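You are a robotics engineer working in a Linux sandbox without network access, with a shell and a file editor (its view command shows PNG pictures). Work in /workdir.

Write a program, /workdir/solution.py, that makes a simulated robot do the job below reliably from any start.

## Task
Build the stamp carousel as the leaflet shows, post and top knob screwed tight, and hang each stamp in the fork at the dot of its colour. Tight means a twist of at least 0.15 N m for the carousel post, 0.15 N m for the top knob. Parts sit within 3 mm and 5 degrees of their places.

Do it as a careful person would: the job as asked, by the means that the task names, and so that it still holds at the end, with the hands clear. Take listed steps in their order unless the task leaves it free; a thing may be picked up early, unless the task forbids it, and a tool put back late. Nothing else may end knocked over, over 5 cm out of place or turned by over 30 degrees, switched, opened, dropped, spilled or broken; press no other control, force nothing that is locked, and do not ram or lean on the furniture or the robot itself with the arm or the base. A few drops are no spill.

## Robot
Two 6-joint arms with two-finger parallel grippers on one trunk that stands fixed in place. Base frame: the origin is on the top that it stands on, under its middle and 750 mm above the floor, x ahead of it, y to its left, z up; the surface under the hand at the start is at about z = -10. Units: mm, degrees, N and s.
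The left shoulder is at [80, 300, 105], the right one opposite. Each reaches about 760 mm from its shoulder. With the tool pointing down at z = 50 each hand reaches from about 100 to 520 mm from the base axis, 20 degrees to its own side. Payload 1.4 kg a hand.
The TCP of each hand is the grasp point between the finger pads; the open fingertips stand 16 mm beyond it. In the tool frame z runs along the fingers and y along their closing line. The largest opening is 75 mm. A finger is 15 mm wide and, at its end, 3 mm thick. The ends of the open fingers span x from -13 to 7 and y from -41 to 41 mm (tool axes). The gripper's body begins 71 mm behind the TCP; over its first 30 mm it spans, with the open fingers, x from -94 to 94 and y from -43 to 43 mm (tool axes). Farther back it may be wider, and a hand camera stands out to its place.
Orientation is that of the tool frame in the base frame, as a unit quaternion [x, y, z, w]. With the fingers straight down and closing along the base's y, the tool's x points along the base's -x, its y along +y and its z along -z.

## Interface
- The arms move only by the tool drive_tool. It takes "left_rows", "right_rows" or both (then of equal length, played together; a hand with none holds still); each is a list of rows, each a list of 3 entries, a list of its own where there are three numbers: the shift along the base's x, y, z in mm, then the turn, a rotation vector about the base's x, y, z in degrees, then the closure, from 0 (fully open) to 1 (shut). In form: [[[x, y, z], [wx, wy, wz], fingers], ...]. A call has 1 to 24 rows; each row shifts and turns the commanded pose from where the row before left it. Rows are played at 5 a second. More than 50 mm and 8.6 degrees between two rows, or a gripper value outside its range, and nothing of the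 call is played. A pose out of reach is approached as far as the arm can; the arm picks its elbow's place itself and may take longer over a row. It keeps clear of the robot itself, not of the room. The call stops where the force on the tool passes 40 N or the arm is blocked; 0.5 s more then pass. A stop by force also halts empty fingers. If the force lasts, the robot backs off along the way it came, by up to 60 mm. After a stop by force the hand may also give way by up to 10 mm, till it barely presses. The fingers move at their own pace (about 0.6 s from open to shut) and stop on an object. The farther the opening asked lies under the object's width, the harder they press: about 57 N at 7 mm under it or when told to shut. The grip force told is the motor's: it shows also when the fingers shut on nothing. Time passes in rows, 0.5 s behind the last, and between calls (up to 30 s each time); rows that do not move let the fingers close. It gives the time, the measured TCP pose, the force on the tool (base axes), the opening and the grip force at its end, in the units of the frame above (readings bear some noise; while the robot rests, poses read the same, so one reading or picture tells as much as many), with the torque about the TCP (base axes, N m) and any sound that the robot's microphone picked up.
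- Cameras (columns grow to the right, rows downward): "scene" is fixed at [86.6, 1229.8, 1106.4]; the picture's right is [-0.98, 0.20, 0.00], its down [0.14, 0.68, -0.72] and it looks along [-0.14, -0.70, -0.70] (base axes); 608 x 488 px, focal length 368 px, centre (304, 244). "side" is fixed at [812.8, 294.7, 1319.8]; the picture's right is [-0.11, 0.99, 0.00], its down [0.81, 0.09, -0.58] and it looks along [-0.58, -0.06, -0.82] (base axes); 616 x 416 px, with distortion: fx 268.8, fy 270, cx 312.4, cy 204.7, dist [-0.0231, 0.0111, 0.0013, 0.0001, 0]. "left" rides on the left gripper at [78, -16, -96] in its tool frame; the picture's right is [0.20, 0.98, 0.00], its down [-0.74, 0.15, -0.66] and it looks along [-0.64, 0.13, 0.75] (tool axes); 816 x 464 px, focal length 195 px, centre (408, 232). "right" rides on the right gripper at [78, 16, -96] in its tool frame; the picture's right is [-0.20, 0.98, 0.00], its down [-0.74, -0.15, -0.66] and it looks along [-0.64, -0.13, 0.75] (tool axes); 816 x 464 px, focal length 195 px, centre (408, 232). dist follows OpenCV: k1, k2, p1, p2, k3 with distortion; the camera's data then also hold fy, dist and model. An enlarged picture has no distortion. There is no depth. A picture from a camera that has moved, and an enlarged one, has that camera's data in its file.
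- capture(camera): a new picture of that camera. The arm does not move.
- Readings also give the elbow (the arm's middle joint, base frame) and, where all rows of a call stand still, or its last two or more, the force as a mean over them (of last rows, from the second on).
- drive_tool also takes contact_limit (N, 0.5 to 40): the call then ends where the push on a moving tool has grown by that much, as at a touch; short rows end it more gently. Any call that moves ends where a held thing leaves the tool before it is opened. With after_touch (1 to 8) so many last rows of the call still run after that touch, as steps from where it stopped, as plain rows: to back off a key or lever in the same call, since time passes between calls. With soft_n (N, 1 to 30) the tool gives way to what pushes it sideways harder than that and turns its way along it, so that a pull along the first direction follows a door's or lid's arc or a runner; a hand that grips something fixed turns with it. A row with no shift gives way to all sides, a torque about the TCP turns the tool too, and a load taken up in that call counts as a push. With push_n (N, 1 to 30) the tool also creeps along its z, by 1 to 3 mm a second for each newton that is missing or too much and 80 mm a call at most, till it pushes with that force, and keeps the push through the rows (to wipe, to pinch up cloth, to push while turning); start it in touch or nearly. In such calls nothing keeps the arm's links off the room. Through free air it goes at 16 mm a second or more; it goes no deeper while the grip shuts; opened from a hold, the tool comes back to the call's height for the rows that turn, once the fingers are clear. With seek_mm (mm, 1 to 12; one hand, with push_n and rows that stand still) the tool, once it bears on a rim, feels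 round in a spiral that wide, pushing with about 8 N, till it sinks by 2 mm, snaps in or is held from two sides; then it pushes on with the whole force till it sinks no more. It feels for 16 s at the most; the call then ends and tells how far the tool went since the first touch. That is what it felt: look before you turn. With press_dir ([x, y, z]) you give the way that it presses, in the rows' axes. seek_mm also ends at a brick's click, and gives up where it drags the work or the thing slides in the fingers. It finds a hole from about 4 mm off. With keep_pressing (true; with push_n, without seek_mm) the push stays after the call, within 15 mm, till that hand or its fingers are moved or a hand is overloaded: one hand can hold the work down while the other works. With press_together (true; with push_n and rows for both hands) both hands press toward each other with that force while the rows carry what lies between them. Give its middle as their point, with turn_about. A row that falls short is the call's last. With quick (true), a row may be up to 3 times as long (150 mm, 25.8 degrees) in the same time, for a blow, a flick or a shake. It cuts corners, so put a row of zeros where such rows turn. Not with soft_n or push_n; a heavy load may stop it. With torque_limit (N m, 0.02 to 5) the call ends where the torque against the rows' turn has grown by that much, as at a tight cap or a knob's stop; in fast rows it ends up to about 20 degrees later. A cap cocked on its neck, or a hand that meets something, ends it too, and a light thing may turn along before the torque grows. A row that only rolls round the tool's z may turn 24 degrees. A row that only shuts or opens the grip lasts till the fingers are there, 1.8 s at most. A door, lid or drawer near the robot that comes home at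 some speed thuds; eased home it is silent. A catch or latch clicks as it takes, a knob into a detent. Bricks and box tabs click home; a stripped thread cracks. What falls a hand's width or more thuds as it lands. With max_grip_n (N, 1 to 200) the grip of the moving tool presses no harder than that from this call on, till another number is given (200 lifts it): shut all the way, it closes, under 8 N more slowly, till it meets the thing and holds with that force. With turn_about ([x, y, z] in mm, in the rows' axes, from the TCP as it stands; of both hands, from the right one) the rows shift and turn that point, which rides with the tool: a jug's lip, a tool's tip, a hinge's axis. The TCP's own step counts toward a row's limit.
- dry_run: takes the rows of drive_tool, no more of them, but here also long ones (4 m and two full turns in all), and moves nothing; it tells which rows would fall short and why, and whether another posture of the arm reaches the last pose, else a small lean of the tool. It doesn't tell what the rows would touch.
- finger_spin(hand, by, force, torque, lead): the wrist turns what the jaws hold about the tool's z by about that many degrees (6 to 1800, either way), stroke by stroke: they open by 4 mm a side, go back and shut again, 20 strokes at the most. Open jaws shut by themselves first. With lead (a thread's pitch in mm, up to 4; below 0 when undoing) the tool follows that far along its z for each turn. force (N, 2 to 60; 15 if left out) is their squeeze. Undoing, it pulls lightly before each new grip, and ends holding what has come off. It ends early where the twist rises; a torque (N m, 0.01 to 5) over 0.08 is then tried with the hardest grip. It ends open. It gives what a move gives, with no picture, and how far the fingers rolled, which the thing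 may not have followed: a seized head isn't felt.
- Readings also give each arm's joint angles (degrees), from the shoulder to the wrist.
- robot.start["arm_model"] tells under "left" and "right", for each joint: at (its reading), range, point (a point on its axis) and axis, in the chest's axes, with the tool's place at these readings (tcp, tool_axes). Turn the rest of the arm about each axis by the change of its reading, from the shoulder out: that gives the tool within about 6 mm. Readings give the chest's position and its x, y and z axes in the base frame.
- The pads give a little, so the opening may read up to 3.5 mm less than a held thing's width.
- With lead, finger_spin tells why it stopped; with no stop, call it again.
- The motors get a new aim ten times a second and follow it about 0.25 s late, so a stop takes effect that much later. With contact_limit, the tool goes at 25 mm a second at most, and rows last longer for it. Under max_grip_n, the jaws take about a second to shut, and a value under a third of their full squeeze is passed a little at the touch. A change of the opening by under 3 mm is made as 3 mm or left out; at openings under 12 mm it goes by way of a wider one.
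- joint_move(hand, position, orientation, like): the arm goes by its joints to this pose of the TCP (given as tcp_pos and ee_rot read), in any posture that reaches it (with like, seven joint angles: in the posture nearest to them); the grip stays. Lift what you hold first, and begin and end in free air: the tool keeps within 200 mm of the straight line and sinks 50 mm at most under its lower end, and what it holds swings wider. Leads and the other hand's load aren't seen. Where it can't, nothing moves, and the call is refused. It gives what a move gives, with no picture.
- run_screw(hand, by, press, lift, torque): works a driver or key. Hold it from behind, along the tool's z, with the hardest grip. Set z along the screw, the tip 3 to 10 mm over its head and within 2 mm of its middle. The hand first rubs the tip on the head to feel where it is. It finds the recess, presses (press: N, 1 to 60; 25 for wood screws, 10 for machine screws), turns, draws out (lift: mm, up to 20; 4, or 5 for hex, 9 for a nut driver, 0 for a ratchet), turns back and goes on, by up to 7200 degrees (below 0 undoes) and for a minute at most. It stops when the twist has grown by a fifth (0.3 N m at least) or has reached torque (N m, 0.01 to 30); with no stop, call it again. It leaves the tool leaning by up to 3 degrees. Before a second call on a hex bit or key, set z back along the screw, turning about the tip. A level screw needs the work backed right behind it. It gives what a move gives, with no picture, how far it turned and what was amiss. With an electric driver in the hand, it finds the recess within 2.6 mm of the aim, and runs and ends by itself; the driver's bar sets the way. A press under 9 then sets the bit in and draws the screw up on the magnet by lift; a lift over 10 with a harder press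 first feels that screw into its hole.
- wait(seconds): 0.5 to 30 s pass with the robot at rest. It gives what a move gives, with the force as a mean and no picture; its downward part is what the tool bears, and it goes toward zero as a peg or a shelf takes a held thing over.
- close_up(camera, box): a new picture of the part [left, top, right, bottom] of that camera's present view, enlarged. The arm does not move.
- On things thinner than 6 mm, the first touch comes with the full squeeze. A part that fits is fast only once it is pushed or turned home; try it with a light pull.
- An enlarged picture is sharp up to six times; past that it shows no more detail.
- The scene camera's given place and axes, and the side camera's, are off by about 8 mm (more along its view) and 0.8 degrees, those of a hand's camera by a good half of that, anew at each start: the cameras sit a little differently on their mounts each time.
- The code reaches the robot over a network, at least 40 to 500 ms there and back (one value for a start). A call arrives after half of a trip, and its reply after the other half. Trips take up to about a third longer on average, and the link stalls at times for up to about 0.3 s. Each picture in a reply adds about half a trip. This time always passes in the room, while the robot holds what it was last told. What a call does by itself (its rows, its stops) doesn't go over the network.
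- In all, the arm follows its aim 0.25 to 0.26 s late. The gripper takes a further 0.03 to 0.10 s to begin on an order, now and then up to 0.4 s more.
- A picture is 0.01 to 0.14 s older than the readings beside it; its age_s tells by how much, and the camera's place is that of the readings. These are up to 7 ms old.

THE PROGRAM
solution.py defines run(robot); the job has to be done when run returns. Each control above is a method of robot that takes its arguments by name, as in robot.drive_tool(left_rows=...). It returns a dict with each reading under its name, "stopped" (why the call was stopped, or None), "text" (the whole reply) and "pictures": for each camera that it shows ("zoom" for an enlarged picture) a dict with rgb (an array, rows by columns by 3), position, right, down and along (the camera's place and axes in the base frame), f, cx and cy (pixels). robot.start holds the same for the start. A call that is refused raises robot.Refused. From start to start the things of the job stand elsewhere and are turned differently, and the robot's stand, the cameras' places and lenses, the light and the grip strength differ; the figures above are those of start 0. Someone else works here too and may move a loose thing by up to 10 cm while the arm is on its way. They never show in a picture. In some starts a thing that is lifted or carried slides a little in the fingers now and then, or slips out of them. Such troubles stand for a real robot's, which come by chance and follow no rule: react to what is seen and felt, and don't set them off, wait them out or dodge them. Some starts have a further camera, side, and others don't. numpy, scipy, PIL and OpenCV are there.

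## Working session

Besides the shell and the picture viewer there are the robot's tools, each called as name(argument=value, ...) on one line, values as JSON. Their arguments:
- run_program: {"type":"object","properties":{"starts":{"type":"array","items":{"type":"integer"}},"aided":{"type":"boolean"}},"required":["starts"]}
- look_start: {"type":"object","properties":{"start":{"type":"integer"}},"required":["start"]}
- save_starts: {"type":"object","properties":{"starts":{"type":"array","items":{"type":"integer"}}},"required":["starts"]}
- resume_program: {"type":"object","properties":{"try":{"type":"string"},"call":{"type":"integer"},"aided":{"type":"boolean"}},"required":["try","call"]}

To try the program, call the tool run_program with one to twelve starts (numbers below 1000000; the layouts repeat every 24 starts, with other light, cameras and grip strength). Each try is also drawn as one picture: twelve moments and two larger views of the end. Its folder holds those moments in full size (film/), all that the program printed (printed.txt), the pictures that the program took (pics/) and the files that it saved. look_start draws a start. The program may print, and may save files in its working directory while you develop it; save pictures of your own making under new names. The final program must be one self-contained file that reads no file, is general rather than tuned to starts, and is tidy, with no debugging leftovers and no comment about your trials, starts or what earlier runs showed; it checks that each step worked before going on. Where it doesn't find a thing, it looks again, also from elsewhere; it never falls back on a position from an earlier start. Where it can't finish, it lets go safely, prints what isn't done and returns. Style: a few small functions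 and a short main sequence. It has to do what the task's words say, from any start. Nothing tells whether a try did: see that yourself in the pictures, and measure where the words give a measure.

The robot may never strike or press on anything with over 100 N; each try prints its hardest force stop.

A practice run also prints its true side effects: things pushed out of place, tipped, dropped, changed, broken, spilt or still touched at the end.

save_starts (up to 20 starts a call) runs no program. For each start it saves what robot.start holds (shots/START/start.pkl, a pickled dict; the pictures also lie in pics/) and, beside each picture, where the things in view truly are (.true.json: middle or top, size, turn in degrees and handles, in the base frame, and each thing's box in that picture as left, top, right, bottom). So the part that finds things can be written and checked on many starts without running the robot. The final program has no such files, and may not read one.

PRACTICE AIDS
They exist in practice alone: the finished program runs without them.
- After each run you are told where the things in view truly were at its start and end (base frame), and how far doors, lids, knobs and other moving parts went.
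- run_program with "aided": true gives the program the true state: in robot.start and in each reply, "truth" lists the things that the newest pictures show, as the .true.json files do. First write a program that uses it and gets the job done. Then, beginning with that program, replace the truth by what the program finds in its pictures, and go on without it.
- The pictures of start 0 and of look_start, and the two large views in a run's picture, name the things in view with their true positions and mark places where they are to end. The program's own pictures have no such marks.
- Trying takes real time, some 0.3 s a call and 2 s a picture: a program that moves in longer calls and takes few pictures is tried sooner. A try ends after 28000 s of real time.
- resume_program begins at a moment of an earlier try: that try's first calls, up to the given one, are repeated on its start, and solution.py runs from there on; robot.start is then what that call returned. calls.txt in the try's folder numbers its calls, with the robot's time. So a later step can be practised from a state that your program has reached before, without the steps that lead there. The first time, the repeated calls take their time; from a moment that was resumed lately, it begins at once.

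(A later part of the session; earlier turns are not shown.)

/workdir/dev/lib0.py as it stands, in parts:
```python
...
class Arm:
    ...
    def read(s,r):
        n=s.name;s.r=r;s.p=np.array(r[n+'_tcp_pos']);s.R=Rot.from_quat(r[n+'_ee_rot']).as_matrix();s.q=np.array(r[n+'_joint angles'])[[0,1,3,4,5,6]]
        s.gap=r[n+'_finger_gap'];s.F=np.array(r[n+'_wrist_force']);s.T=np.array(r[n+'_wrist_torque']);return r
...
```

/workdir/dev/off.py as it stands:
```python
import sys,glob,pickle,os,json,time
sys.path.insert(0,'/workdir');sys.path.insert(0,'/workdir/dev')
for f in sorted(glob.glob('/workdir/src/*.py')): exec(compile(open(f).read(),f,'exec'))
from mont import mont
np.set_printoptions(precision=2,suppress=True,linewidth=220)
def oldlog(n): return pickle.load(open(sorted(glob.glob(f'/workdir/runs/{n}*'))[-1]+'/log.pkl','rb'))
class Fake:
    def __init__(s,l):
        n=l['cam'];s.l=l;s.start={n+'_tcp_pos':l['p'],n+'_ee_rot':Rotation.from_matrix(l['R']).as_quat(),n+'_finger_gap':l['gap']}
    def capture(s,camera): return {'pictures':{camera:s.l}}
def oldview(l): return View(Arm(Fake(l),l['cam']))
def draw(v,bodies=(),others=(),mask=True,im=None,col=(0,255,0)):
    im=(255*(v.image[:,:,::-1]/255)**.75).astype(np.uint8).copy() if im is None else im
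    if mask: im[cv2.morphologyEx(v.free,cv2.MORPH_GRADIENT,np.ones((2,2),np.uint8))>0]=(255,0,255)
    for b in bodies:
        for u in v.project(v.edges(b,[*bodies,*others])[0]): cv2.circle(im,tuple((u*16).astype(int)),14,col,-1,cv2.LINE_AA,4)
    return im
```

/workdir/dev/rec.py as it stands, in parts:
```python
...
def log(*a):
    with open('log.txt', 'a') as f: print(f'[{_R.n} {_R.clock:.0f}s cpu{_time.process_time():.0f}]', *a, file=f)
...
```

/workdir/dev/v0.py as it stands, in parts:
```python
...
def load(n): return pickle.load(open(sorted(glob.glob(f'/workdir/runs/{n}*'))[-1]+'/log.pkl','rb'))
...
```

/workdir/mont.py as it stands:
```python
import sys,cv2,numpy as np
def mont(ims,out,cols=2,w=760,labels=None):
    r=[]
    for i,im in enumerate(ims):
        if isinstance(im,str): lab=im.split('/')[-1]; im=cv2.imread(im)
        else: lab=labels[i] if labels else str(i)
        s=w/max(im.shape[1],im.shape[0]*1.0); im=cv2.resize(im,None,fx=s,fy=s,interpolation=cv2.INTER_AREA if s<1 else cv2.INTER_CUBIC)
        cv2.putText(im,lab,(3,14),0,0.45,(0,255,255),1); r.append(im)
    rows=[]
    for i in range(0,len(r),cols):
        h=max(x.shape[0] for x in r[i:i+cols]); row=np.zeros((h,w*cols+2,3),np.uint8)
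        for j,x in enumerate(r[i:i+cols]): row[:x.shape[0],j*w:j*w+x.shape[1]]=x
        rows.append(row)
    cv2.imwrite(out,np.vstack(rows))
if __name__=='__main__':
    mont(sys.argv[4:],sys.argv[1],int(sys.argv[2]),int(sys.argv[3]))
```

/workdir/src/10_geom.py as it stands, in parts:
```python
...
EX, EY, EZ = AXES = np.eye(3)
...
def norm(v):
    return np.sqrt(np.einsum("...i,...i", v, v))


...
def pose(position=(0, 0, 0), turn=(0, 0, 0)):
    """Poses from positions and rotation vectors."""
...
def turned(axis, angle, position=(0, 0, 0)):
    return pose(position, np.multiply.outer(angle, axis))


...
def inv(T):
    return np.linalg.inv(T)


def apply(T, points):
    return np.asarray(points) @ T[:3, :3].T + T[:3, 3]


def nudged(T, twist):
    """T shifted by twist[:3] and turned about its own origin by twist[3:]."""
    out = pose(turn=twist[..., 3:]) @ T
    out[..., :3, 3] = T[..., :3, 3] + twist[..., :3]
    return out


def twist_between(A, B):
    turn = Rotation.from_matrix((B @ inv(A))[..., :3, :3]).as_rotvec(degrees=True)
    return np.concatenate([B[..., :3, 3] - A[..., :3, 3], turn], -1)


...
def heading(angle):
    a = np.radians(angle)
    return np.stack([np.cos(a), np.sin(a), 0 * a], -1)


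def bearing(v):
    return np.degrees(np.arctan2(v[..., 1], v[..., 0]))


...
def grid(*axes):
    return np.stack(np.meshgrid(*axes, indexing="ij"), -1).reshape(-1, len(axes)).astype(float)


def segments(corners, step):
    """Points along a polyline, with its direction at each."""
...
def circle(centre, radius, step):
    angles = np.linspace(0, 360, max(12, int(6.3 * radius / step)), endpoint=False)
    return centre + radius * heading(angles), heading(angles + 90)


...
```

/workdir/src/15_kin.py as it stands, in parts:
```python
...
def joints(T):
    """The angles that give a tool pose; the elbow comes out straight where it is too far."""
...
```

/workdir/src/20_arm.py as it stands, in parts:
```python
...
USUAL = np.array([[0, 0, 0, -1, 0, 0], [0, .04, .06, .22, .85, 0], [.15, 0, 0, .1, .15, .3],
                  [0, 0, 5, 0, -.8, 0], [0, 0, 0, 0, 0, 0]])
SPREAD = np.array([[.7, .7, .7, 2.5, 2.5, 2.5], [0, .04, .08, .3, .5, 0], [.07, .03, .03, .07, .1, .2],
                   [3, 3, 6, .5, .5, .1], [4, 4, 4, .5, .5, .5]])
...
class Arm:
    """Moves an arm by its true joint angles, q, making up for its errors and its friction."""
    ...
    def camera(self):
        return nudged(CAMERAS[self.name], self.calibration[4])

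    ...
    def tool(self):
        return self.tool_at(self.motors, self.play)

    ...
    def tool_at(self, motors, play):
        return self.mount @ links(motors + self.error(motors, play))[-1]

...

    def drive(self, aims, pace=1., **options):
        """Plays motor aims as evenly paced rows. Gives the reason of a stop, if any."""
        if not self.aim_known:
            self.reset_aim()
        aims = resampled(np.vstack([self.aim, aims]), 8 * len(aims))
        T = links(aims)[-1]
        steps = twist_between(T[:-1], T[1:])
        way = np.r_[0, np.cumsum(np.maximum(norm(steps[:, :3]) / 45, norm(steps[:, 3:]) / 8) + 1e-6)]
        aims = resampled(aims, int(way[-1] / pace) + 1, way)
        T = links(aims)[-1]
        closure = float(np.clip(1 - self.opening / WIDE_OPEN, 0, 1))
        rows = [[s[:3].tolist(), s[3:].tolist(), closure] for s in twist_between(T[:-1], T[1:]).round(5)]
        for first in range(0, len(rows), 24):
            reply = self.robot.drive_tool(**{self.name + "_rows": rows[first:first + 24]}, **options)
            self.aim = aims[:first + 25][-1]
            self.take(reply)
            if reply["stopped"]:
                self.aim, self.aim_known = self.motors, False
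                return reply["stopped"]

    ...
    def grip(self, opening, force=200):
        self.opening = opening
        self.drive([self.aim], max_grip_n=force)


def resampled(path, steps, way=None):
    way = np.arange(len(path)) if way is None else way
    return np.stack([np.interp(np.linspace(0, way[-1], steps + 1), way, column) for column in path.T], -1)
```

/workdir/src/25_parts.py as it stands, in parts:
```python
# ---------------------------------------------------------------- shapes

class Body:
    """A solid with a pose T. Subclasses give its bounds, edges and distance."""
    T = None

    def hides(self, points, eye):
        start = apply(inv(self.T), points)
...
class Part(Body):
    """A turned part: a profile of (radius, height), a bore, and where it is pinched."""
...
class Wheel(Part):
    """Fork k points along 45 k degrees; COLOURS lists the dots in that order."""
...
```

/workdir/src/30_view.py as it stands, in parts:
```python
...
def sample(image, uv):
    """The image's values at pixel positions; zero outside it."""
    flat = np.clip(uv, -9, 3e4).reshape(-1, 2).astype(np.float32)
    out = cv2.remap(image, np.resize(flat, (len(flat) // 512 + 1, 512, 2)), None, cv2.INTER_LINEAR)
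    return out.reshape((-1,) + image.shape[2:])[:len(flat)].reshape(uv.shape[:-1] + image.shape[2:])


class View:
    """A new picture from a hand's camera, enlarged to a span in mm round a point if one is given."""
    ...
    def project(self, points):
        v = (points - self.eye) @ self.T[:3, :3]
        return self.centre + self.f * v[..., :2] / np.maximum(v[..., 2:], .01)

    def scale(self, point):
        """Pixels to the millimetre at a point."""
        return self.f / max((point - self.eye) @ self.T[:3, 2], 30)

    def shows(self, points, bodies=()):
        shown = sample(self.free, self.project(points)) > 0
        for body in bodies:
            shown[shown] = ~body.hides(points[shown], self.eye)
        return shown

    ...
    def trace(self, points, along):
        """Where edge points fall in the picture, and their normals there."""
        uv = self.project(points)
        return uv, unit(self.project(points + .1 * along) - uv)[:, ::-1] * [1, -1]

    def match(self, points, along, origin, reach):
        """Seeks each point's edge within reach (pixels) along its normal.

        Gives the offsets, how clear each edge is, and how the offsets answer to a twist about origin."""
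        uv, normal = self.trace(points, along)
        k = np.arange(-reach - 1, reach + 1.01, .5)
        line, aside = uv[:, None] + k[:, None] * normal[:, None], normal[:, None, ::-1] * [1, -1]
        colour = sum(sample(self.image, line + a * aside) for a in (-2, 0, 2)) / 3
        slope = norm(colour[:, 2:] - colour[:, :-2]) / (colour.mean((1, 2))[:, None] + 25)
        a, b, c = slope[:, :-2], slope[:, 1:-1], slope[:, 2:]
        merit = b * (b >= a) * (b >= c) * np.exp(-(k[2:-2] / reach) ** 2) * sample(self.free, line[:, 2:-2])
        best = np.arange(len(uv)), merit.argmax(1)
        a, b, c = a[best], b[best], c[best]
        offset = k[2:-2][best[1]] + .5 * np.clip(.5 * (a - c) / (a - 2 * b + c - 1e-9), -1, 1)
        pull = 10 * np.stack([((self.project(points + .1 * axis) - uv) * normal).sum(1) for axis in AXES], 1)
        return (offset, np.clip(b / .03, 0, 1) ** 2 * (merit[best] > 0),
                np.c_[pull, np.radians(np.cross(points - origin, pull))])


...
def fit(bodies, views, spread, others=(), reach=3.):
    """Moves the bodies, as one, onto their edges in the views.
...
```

```bash
cd /workdir && cat runs/011_start1/log.txt | cut -c1-200; cat runs/011_start1/calls.txt | cut -c1-150| head -8; ls runs/011_start1/pics | grep png | tr '\n' ' '; python3 mont.py pics/m.png 3 640 $(ls runs/011_start20/pics/*left.png | tail -9)
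```

```text
[3 4s cpu0] left miss [ 0.02 -0.06 -0.28 -0.17  1.   -1.2 ] lead [ 0.29 -0.86  1.12  0.95 -1.92  2.06] band [0.38 1.02 0.93 0.87 1.01 0.95]
[8 9s cpu0] left miss [ 0.09  0.51 -0.36  0.43  0.24  1.81] lead [ 0.26 -1.37  1.22 -1.28 -1.31 -2.67] band [0.38 0.96 0.96 0.94 1.19 0.95]
[11 11s cpu1] left miss [-0.19  0.08 -0.29  0.08 -0.13  0.73] lead [-0.15 -0.79  1.15 -0.84  1.17 -1.58] band [0.38 0.79 0.96 0.96 1.15 0.95]
[14 14s cpu1] left miss [ 0.04 -0.17  0.82 -0.53  0.14 -1.36] lead [-0.38  1.   -1.66  1.31  0.2   2.21] band [0.38 0.93 0.93 0.88 1.13 0.95]
[18 18s cpu1] left miss [-0.03  0.07 -0.05  0.   -1.38 -0.65] lead [-0.31 -0.77  0.91 -1.03  2.29  1.5 ] band [0.38 0.78 0.95 1.14 1.   0.95]
[23 20s cpu1] left miss [ 0.22 -0.06 -0.05 -0.39  0.62 -0.6 ] lead [-0.57  0.82  0.19  1.17 -1.4   1.45] band [0.38 0.84 0.93 0.87 0.86 0.95]
[26 24s cpu1] left miss [-0.41  0.35 -0.07  0.26 -0.56 -1.06] lead [0.01 0.61 0.2  0.56 1.62 1.91] band [0.38 1.07 0.9  1.09 1.19 0.95]
[29 26s cpu1] left miss [ 0.64  0.2  -0.3   0.59  0.13 -0.69] lead [-0.   -1.06  1.15 -1.43 -1.16  1.54] band [0.38 0.95 0.95 0.93 1.15 0.95]
[32 30s cpu1] left miss [-0.19  0.36 -0.1  -0.12  0.8   1.39] lead [ 0.53 -1.05  0.95  0.89 -1.63 -2.25] band [0.38 0.77 0.94 0.87 0.91 0.95]
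[39 36s cpu1] right miss [ 0.09 -0.24 -0.02  0.04 -1.09  1.39] lead [-0.4  -0.67  0.85  0.73  2.   -2.25] band [0.38 1.02 0.93 0.87 1.01 0.95]
[44 42s cpu1] right miss [ 0.07  0.38  0.02 -0.04 -0.25 -1.76] lead [-0.42 -1.24  0.84 -0.81  1.32  2.61] band [0.38 0.96 0.96 0.94 1.19 0.95]
[47 44s cpu1] right miss [-0.18  0.26 -0.33  0.03  0.4  -0.95] lead [ 0.52 -0.97  1.19  0.15 -1.44  1.8 ] band [0.38 0.79 0.96 0.96 1.15 0.95]
[50 47s cpu1] right miss [-0.09  0.09  0.02  0.06 -0.13  1.18] lead [ 0.43  0.75 -0.86  0.72 -0.75 -2.03] band [0.38 0.93 0.93 0.88 1.13 0.95]
[53 50s cpu1] right miss [-0.11  0.46 -0.32  0.09  1.29  0.64] lead [ 0.45 -1.16  1.18 -1.12 -2.2  -1.49] band [0.38 0.78 0.95 1.14 1.   0.95]
[58 53s cpu1] right miss [-0.08  0.04  0.08 -0.21 -0.59  0.51] lead [ 0.42  0.71  0.58  0.99  1.37 -1.37] band [0.38 0.84 0.93 0.87 0.86 0.95]
[61 56s cpu1] right miss [-0.03 -0.02  0.14 -0.04  0.47  1.26] lead [ 0.    0.99 -0.34  0.59 -1.54 -2.12] band [0.38 1.07 0.9  1.09 1.19 0.95]
[64 59s cpu1] right miss [-0.27 -0.03  0.22  0.15 -0.18  0.63] lead [-0.07 -0.83  0.64 -0.99  1.22 -1.48] band [0.38 0.95 0.95 0.93 1.15 0.95]
[67 62s cpu1] right miss [-0.09  0.38 -0.06  0.19 -0.47 -1.33] lead [-0.26 -1.07  0.9   0.58  1.3   2.18] band [0.38 0.77 0.94 0.87 0.91 0.95]
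[71 65s cpu1] END
1 1.1 s wait
2 2.0 s joint_move
3 3.5 s drive_tool
4 3.8 s capture
5 4.1 s close_up
6 4.4 s close_up
7 4.7 s close_up
8 8.7 s drive_tool
000_left.png 000_right.png 000_scene.png 000_side.png 004_left.png 005_zoom.png 006_zoom.png 007_zoom.png 010_left.png 011_zoom.png 013_left.png 014_zoom.png 017_left.png 018_zoom.png 019_zoom.png 021_left.png 022_zoom.png 023_zoom.png 024_zoom.png 027_left.png 028_zoom.png 030_left.png 031_zoom.png 034_left.png 035_zoom.png 037_left.png 038_zoom.png 039_zoom.png 045_right.png 046_zoom.png 047_zoom.png 048_zoom.png 051_right.png 052_zoom.png 054_right.png 055_zoom.png 058_right.png 059_zoom.png 061_right.png 062_zoom.png 063_zoom.png 064_zoom.png 067_right.png 068_zoom.png 070_right.png 071_zoom.png 074_right.png 075_zoom.png 077_right.png 078_zoom.png 079_zoom.png 
```

View /workdir/pics/m.png

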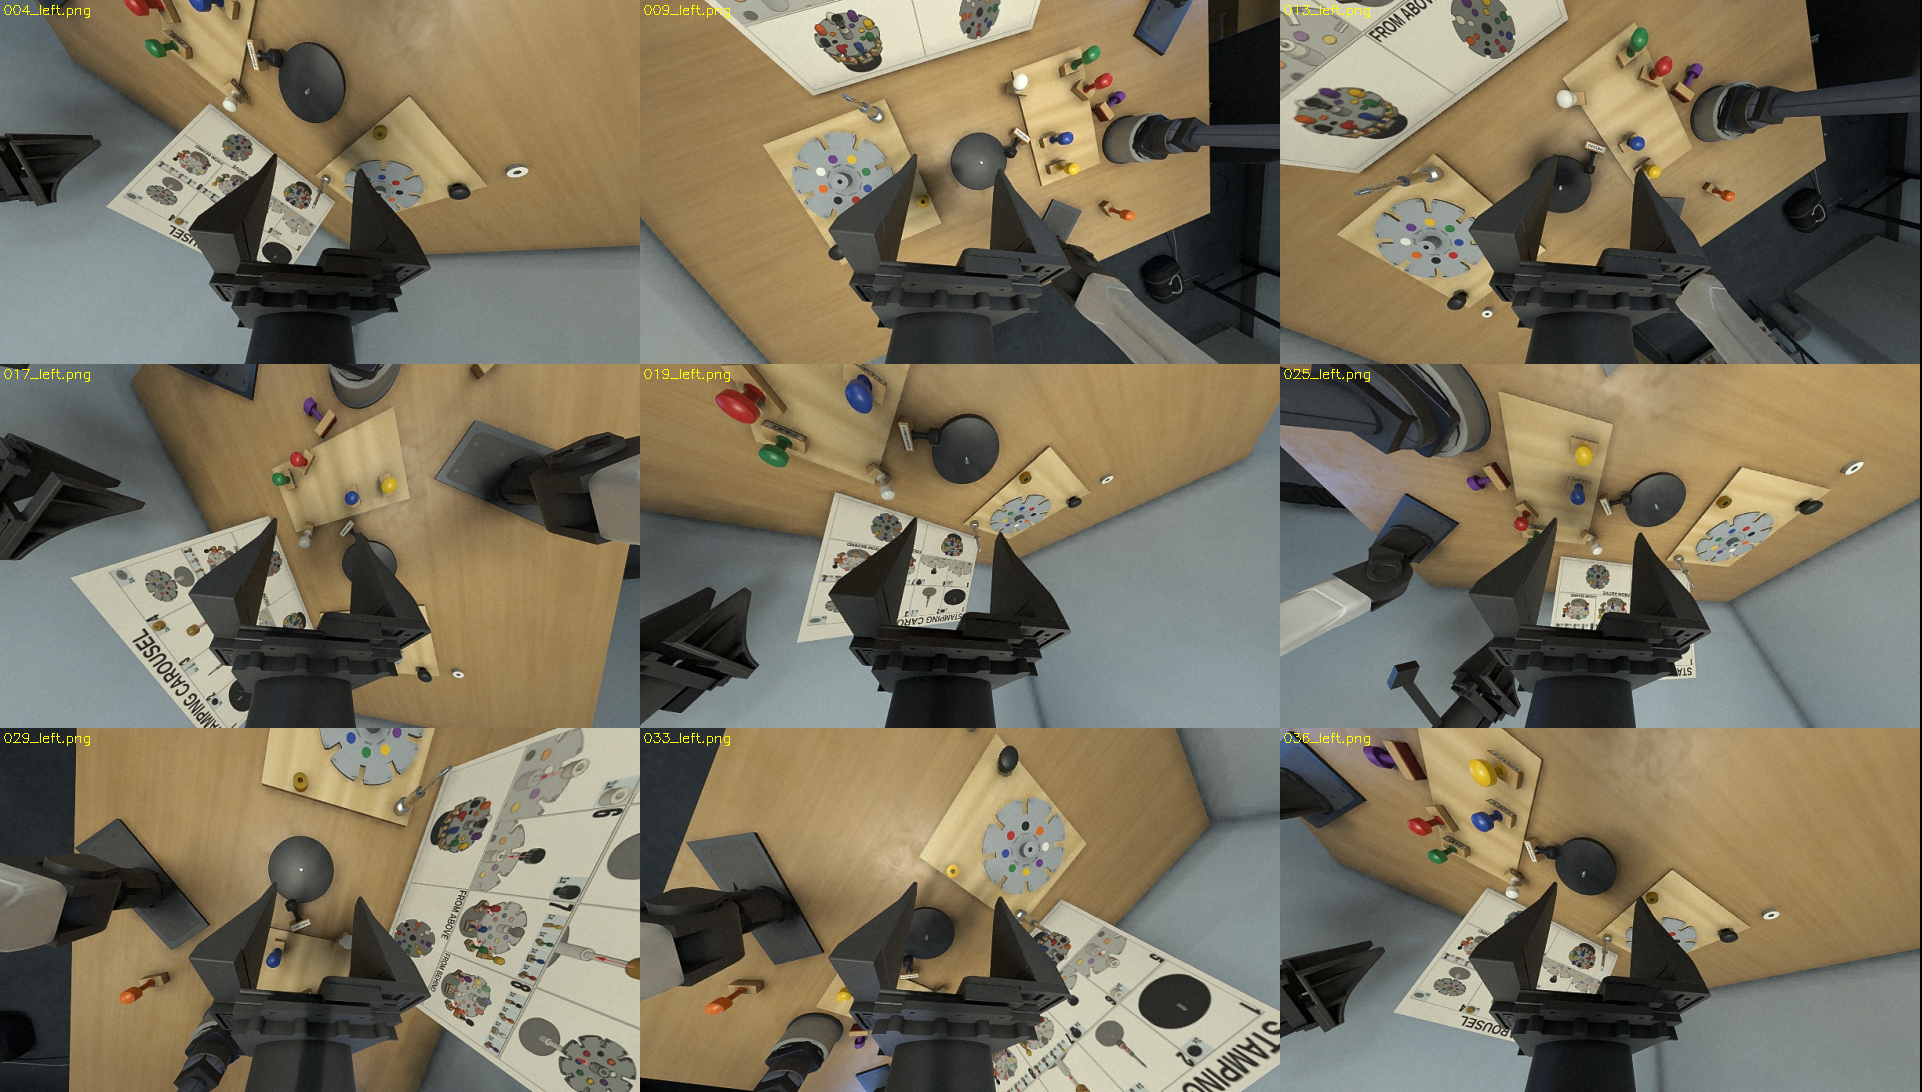

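```bash
cd /workdir && cat >> dev/off.py <<'E'
def records(run):
    d=sorted(glob.glob(f'/workdir/runs/{run}'))[-1];R=[]
    with open(d+'/rec.pkl','rb') as f:
        while 1:
            try:R.append(pickle.load(f))
            except EOFError:break
    files=[f for f in sorted(glob.glob(d+'/pics/*.png'),key=lambda f:int(os.path.basename(f).split('_')[0]))]
    shots=[p for n,name,kw,r in R[1:] for p in r['pictures'].values()]
    for p,f in zip(shots,files[len(files)-len(shots):]):p['file']=f
    for k,p in R[0][3]['pictures'].items():p['file']=d+f'/pics/000_{k}.png'
    return R
def withrgb(r): return dict(r,pictures={k:dict(p,rgb=cv2.imread(p['file'])[:,:,::-1].copy()) for k,p in r['pictures'].items()})
E
cd dev && python3 - <<'E'
from off import *
R=records('011_start1')
print(R[4][3].keys(),R[4][3]['text'][:300],R[4][3]['pictures'],R[5][3].keys())
def tp(r,n):return pose(r[n+'_tcp_pos'],Rotation.from_quat(r[n+'_ee_rot']).as_rotvec(degrees=True))
def cp(p):return pose(p['position'],Rotation.from_matrix(np.array([p['right'],p['down'],p['along']]).T).as_rotvec(degrees=True))
M=inv(tp(R[0][3],'left'))@cp(R[0][3]['pictures']['left']);B=inv(pose((60,300,105)))
for n,name,kw,r in R[1:22]:
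    if name=='drive_tool':q=joints(B@tp(r,'left'))
    for p in r['pictures'].values():print(n,name,r.get('clock'),joints(B@cp(p)@inv(M))-q)
E
```

```text
dict_keys(['stopped', 'text', 'taken', 'truth', 'pictures']) taken {'left': {'position': array([238. , 301.3, 274.1]), 'right': array([ 0.17,  0.93, -0.33]), 'down': array([0.69, 0.12, 0.71]), 'along': array([ 0.7 , -0.35, -0.62]), 'f': 195.4, 'cx': 408.0, 'cy': 232.0, 'age_s': 0.108, 'file': '/workdir/runs/011_start1/pics/004_left.png'}} dict_keys(['stopped', 'text', '4.83 times; it has an f, cx and cy of its own', 'truth', 'pictures'])
4 capture None [-0.04  0.02  0.07  0.2  -0.72  1.01]
5 close_up None [-0.04  0.03  0.04  0.29 -0.87  1.31]
6 close_up None [-0.02  0.03  0.06  0.43 -0.9   1.4 ]
7 close_up None [-0.01  0.04  0.02  0.48 -0.9   1.43]
9 capture None [-0.   -0.13  0.13 -0.11  0.04 -1.43]
10 close_up None [-0.02 -0.15  0.13 -0.15  0.02 -1.86]
12 capture None [-0.26 -0.03  0.12 -0.04  0.52 -0.8 ]
13 close_up None [-0.2  -0.03  0.09  0.02  0.68 -0.92]
15 capture None [-0.03  0.05 -0.03  0.19  0.09  1.13]
16 close_up None [0.02 0.04 0.06 0.17 0.09 1.48]
17 close_up None [0.03 0.04 0.04 0.18 0.09 1.53]
19 capture None [ 0.03  0.01  0.08 -0.18  1.06  0.53]
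20 close_up None [-0.02 -0.01  0.1  -0.23  1.34  0.61]
21 close_up None [-0.01 -0.02  0.09 -0.24  1.37  0.64]
```

```bash
cd /workdir && python3 - <<'E'
import re
p='src/20_arm.py';s=open(p).read()
s=s.replace('''    def drive(self, aims, pace=1., **options):
        """Plays motor aims as evenly paced rows. Gives the reason of a stop, if any."""''','''    def drive(self, aims, pace=1., rest=4, **options):
        """Plays motor aims as evenly paced rows, then rows of rest. Gives the reason of a stop, if any."""''')
s=s.replace("aims = resampled(aims, int(way[-1] / pace) + 1, way)","aims = np.vstack([resampled(aims, int(way[-1] / pace) + 1, way)] + rest * [aims[-1]])")
s=s.replace("self.drive([self.aim], max_grip_n=force)","self.drive([self.aim], rest=2, max_grip_n=force)")
open(p,'w').write(s)
p='src/25_parts.py';s=open(p).read()
s=s.replace('''# ---------------------------------------------------------------- shapes
''','''# ---------------------------------------------------------------- shapes

# The dots, anticlockwise round the wheel, as they look where its grey is 130.
COLOURS = {"red": (150, 45, 45), "blue": (40, 60, 140), "green": (35, 100, 55), "yellow": (190, 145, 30),
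           "purple": (95, 50, 120), "white": (200, 195, 175), "orange": (190, 85, 35), "black": (45, 45, 45)}

''')
s+='''def make_parts():
    parts = [Part("foot", [(60, 0), (60, 14), (3, 14), (3, 28)]),
             Part("post", [(13, 0), (13, 14), (7.5, 18), (7.5, 52), (4, 52), (4, 91), (3, 92), (3, 101)], pinch=38),
             Part("collar", [(12, 0), (12, 11)], bore=4.3, pinch=7.5),
             Wheel(),
             Part("spacer", [(11, 0), (11, 9.4)], bore=4.3, pinch=7),
             Part("knob", [(9, 0), (9, 11), (15, 11), (15, 21), (0, 25)], pinch=16),
             *map(Stamp, COLOURS)]
    return {part.name: part for part in parts}


'''
open(p,'w').write(s)
p='src/30_view.py';s=open(p).read()
s=s.replace('''    def match(self, points''','''    def contrast(self, body, shifts, blur, others=()):
        """For each shift of a body, how well its edges stand out within blur (mm)."""
        points, along = (column[::len(column) // 120 + 1] for column in self.edges(body, others))
        across = self.trace(points, along)[1] * max(1.5, blur * self.scale(body.T[:3, 3]))
        uv = self.project(points + shifts[:, None])
        a, b = sample(self.image, uv + across), sample(self.image, uv - across)
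        free = sample(self.free, uv + across) * sample(self.free, uv - across)
        step = (a - b) / ((a + b).mean(-1, keepdims=True) / 2 + 25) * free[..., None]
        step /= np.hypot(norm(step), .25)[..., None]
        return np.sqrt((step[:, 1:] * step[:, :-1]).sum(-1).clip(0)).sum(1) / (len(points) + 8)

    def match(self, points''')
s+='''def search(body, views, poses, radius, step, others=(), heights=(0,)):
    """Puts the body at the one of the poses, shifted within radius, whose edges stand out best."""
    span = step * np.arange(-(radius // step), radius // step + 1)
    shifts, scores = grid(span, span, heights), []
    for body.T in poses:
        scores.append(np.mean([view.contrast(body, shifts, .6 * step, others) for view in views], 0))
    which, shift = np.unravel_index(np.argmax(scores), np.shape(scores))
    body.T = pose(shifts[shift]) @ poses[which]
    return np.max(scores)


'''
open(p,'w').write(s)
E
cat > src/35_calib.py <<'E'
# ---------------------------------------------------------------- calibration

class Fingers(Box):
    """The outline of the open fingers, which ties the camera to the tool."""

    def __init__(self, view):
        super().__init__((-25, -50, -22), (6, 50, 16), view.tool)
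        self.outline = np.array([(-24.3, .3, -5), (-5.7, 0, 16), (5.7, 0, 16), (5.7, 2.8, 16),
                                 (5.75, 7.6, -10.8), (5.9, 12.1, -22)]) + view.gap / 2 * EY

    def holds(self, points):
        return np.zeros(points.shape[:-1], bool)

    def edges(self, eye, step):
        return [segments(self.outline * (1, side, 1), step) for side in (-1, 1)]


class Sighting:
    """A fitted pose as the camera saw it, with weights for how sure each direction is."""

    def __init__(self, view, body, information, floor):
        self.body, self.state, self.seen = body, view.state, inv(view.T) @ body.T
        into_camera = np.kron(np.eye(2), view.T[:3, :3].T)
        doubt = into_camera @ inv(information + 1e-6 * np.eye(6)) @ into_camera.T
        self.weights = inv(np.linalg.cholesky(doubt + np.diag(np.repeat(floor, 3) ** 2)))

    def misfit(self, expected):
        return self.weights @ twist_between(self.seen, expected)


def calibrate(arm, fingers, sightings, loose):
    """Finds the arm's errors, and the places of the loose landmarks, that explain the sightings."""
    states = [np.array(column) for column in zip(*(s.state for s in sightings))]
    starts = [body.T for body in loose]

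    def misfits(x):
        arm.calibration = USUAL + SPREAD * x[:30].reshape(5, 6)
        for body, start, (dx, dy, turn) in zip(loose, starts, x[30:].reshape(-1, 3)):
            body.T = nudged(start, np.array([dx, dy, 0, 0, 0, turn]))
        from_cameras = inv(arm.tool_at(*states) @ arm.camera) if sightings else []
        misses = [s.misfit(T @ s.body.T) for s, T in zip(sightings, from_cameras)]
        return np.concatenate([x[:30], x[30:] / 50, fingers.misfit(inv(arm.camera)),
                               *(miss / (1 + miss @ miss / 15) ** .35 for miss in misses)])

    guess = np.r_[((arm.calibration - USUAL) / (SPREAD + 1e-9)).ravel(), np.zeros(3 * len(loose))]
    misfits(least_squares(misfits, guess + 1e-3, ftol=1e-3, max_nfev=25, x_scale=1e3).x)


def sight_fingers(arm):
    view = View(arm, apply(arm.tool, (0, 0, 2)), 62)
    view.free[3:-3, 3:-3] = 1
    fingers = Fingers(view)
    search(fingers, [view], [view.tool], 10, 1.2, heights=np.arange(-12, 13, 2))
    share, information = fit([fingers], [view], (5, 5, 5, .5, .5, .5), reach=1.5)
    return Sighting(view, fingers, information * (share > .4), (.1, .05))


def warmth(rgb):
    return (rgb[..., 0] - rgb[..., 2]) / (rgb[..., 0] + rgb[..., 2] + 30)


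def spot_wheel(wheel, view, places):
    """Puts the wheel at the place where its ring of dots shows best. Gives a score up to 1."""
    places = places[view.shows(places) | view.shows(places + 30 * EX) | view.shows(places + 30 * EY)]
    if not len(places):
        return 0
    rings = [view.project(places[:, None] + wheel.PLATE * EZ + r * heading(9 * np.arange(40))) for r in (43, 56)]
    ratio = np.log((sample(view.image, rings[0]) + 12) / (sample(view.image, rings[1]) + 12))
    scores = sum(np.roll((1 - norm(ratio - np.log((np.float32(rgb) + 12) / 142))).clip(0), -5 * k, 1)
                 for k, rgb in enumerate(COLOURS.values())) / 8
    place, turn = np.unravel_index(scores.argmax(), scores.shape)
    wheel.T = turned(EZ, 9 * turn, places[place])
    return scores.max()


def spot_foot(foot, view, places):
    """Puts the foot at the place where a grey disc shows best on the wood. Gives a score up to 1."""
    places = places[norm(places[:, :2]) > 130]
    rings = [view.project(places[:, None] + 7 * EZ + r * heading(15 * np.arange(24))) for r in (25, 52, 72)]
    core, inner, outer = (warmth(sample(view.image, ring)) for ring in rings)
    steps = np.clip((outer - np.maximum(core, inner)) / .18, -1, 1)
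    scores = (steps * sample(view.free, rings[1]) * sample(view.free, rings[2])).mean(1)
    foot.T = pose(places[scores > scores.max() - .04].mean(0))
    return scores.max()


def sight_landmark(arm, whole, body, spot):
    """Finds the wheel or the foot in a whole view and measures it in an enlarged one."""
    known, level = body.T, 8 if spot is spot_wheel else 0
    if known is None:
        places = grid(np.arange(120, 760, 5), np.arange(-330, 560, 5), [level])
    else:
        places = known[:3, 3] + grid(np.arange(-50, 51, 4), np.arange(-50, 51, 4), [0])
    sighting = None
    if spot(body, whole, places) > .4 and whole.shows(circle(body.T[:3, 3], 55, 15)[0]).mean() > .7:
        view = View(arm, body.T[:3, 3], 2 * body.radius + 40)
        search(body, [view], [body.T], 18, 3, heights=np.arange(-20, 21, 5))
        share, information = fit([body], [view], (30, 30, 30, 6, 6, 6 if level else .01), reach=4)
        if share > .45:
            sighting = Sighting(view, body, information, (.5, .15))
            if known is None:
                known = turned(EZ, bearing(body.T[:3, 0]), (*body.T[:2, 3], level))
    body.T = known
    return sighting


E
cat >> dev/off.py <<'E'
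def tp(r,n):return pose(r[n+'_tcp_pos'],Rotation.from_quat(r[n+'_ee_rot']).as_rotvec(degrees=True))
def cp(p):return pose(p['position'],Rotation.from_matrix(np.array([p['right'],p['down'],p['along']]).T).as_rotvec(degrees=True))
def truths(R):
    T={}
    for n,name,kw,r in R:
        for t in r.get('truth') or []:
            if 'centre' in t and t['centre'][2]>-50:T.setdefault(t['name'],t)
    return T
class Stills:
    """serves the recorded pictures of one standstill"""
    def __init__(s,R): s.start=withrgb(R[0][3])
    def capture(s,camera): return withrgb(s.now[0][1])
    def close_up(s,camera,box): return withrgb(min([x for x in s.now if 'box' in x[0]],key=lambda x:abs(np.array(x[0]['box'])-box).sum())[1]) if len(s.now)>1 else {'pictures':{'zoom':s.capture(camera)['pictures'][camera]}}
E
cat > dev/b5.py <<'E'
from off import *
import off
ims=[];_fit=fit
def fit2(b,v,*a,**k):
    r=_fit(b,v,*a,**k);ims.append((draw(v[0],b),f'{r[0]:.2f}'));return r
off.fit=fit2
for run in sys.argv[1:]:
    R=records(run);rob=Stills(R);T=truths(R);P=make_parts();arms={n:Arm(rob,n) for n in('left','right')};stands=[]
    for n,name,kw,r in R[1:]:
        if name=='capture':stands.append([])
        if r['pictures']:stands[-1].append((kw,r))
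    for n,arm in arms.items():
        M=inv(tp(R[0][3],n))@cp(R[0][3]['pictures'][n]);fing=None;S=[];t0=time.time();VV=[]
        for st in stands:
            if st[0][0]['camera']!=n:continue
            rob.now=st;m=joints(inv(arm.nominal_mount)@cp(list(st[-1][1]['pictures'].values())[0])@inv(M));arm.play=np.clip(m-arm.motors,-1,1);arm.motors=m
            if fing is None:fing=sight_fingers(arm);calibrate(arm,fing,[],[])
            v=View(arm);VV.append(v)
            for b,sp in((P['wheel'],spot_wheel),(P['foot'],spot_foot)):
                s=sight_landmark(arm,v,b,sp)
                if s:S.append(s)
            v.state=(joints(inv(arm.nominal_mount)@cp(st[0][1]['pictures'][n])@inv(M)),arm.play)
            calibrate(arm,fing,S,[b for b in(P['wheel'],P['foot']) if b.T is not None and n=='left'])
        if not S:continue
        print(run,n,len(S),time.time()-t0,'\n',arm.calibration)
        for s in S:print(s.body.name,twist_between(s.body.T,arm.tool_at(*s.state)@arm.camera@s.seen),norm(s.misfit(inv(arm.tool_at(*s.state)@arm.camera)@s.body.T)).round(1))
    print(P['wheel'].T[:3,3],T['stamp wheel']['centre'],P['foot'].T[:3,3],T['carousel foot']['centre'])
mont([i[0] for i in ims[:20]],'/workdir/pics/m.png',4,480,[i[1] for i in ims])
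E
cd dev && python3 b5.py 011_start20 011_start0
```

```text
011_start20 left 10 3.9813106060028076 
 [[ 0.01  0.6  -0.61  0.89 -0.89  1.18]
 [ 0.    0.02  0.07  0.62  0.54  0.  ]
 [ 0.11  0.01 -0.    0.06  0.12  0.15]
 [-0.    0.    6.96 -0.41 -0.72  0.  ]
 [ 2.16  0.94 -3.82 -0.2   0.33 -0.02]]
foot [ -0.05  -1.52  -0.49   0.6    0.83 -15.09] 5.6
foot [ -0.65   0.69  -0.84  -0.75   1.04 -14.9 ] 3.6
wheel [-1.41 -1.32  2.19 -0.48  0.23 -0.16] 2.4
wheel [-2.74 -0.47  2.44 -0.34  0.17 -0.08] 3.7
foot [  0.61   0.31  -1.15  -0.2    1.09 -11.95] 6.0
wheel [-2.38 -1.01  2.1  -0.32  0.13 -0.07] 2.6
foot [  0.43  -0.44  -1.    -0.13   0.94 -13.75] 5.5
foot [ -0.61   0.74  -0.54  -0.53   0.25 -13.54] 2.4
wheel [-1.03 -0.11  2.99 -0.26  0.07 -0.02] 4.2
foot [  0.76  -1.43  -1.11  -0.09   0.66 -13.79] 5.1
[533.78 305.36   8.  ] [536.0, 307.0, 12.0] [300.77 174.77   0.  ] [304.0, 177.0, 9.0]
011_start0 left 10 3.208691358566284 
 [[ 0.    0.83 -0.18  2.44 -1.53  1.59]
 [ 0.    0.03  0.07  0.3   0.82  0.  ]
 [ 0.08  0.01 -0.    0.07  0.1   0.12]
 [ 0.   -0.   12.03 -0.08 -1.27  0.  ]
 [-2.8   1.9  -1.57  0.1   0.43  0.49]]
foot [ 0.09 -0.58 -0.48 -0.4   0.1  11.17] 1.6
foot [-0.4   0.45 -0.94  0.37  0.57 10.91] 2.6
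wheel [-1.16 -1.16  1.41 -0.19  0.32 -0.08] 1.9
wheel [-1.9  -0.05  1.52 -0.18  0.35  0.12] 3.0
foot [ 2.31  0.28 -1.78 -0.25  1.29 12.82] 8.7
wheel [-1.38 -0.68  1.07 -0.16  0.33 -0.05] 2.0
foot [ 2.51  0.07 -2.11 -0.21  1.26 12.92] 9.0
foot [-0.48  0.24 -0.72  0.6  -0.04 13.09] 2.0
wheel [-0.82 -0.67  3.43 -0.04  0.02  0.03] 4.9
foot [-0.22  0.04 -0.92 -1.39 -2.09 13.21] 8.8
[548.37 333.82   8.  ] [558.0, 337.0, 8.0] [287.6  227.71   0.  ] [300.0, 230.0, 4.0]
```

View /workdir/pics/m.png

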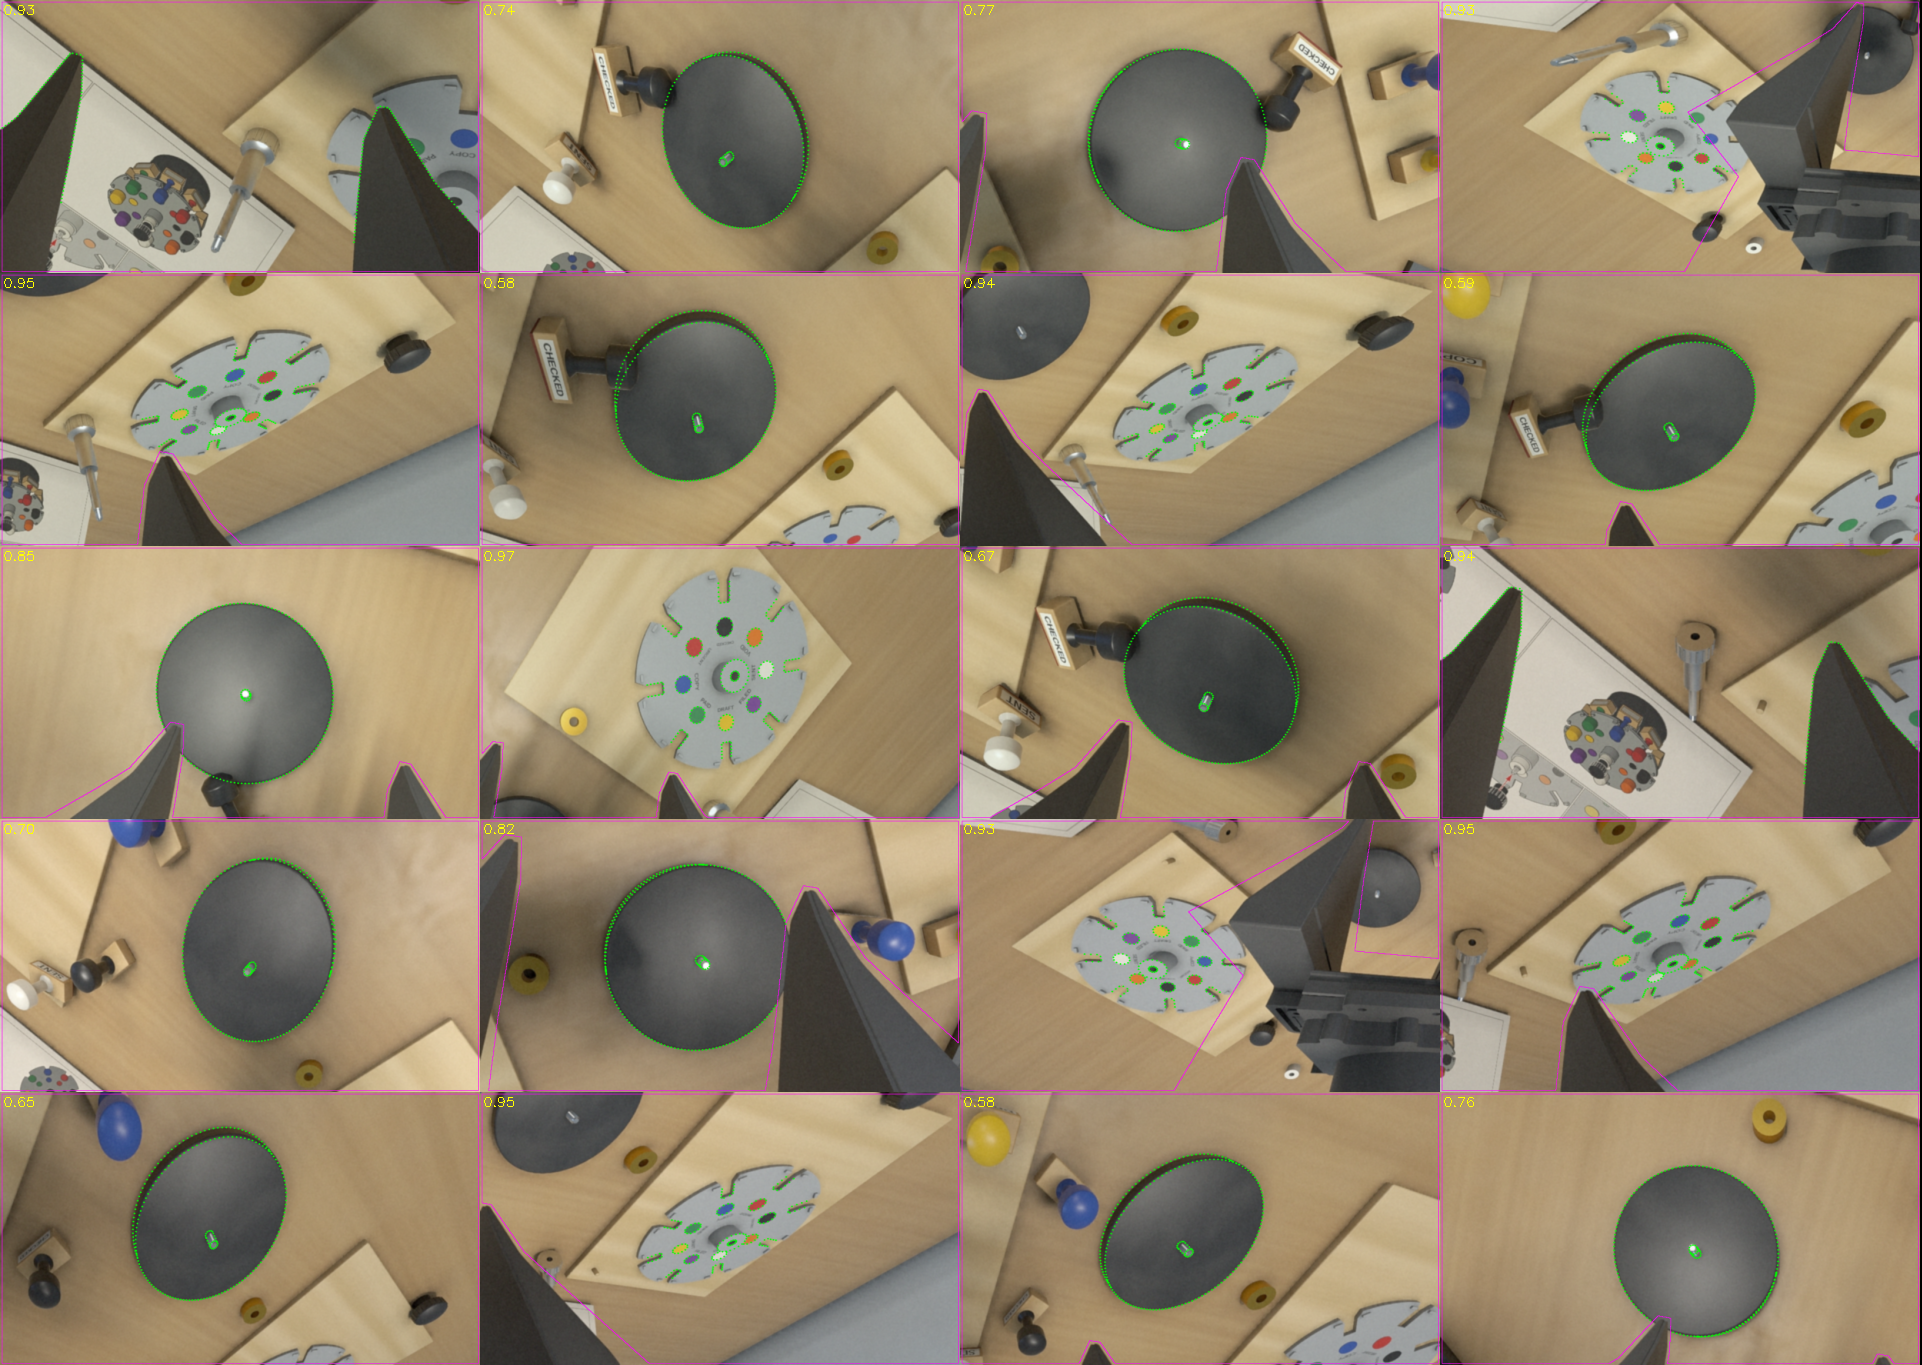

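```bash
cd /workdir && python3 - <<'E'
import cv2,numpy as np
from mont import mont
def c(f,b,g=.55):
    im=cv2.imread(f)[b[1]:b[3],b[0]:b[2]];return (255*(im[::-1,::-1]/255)**g).astype(np.uint8)
d='runs/010_start53/pics/'
mont([c(d+'022_zoom.png',(240,120,680,360)),c(d+'002_zoom.png',(400,90,720,450)),c(d+'033_zoom.png',(560,140,816,360)),c(d+'025_zoom.png',(0,160,330,464)),c('runs/004_start0/pics/060_zoom.png',(250,40,600,380)),c('runs/004_start0/pics/077_zoom.png',(200,20,660,420))],'pics/m.png',3,600)
E
```

```text
(no output)
```

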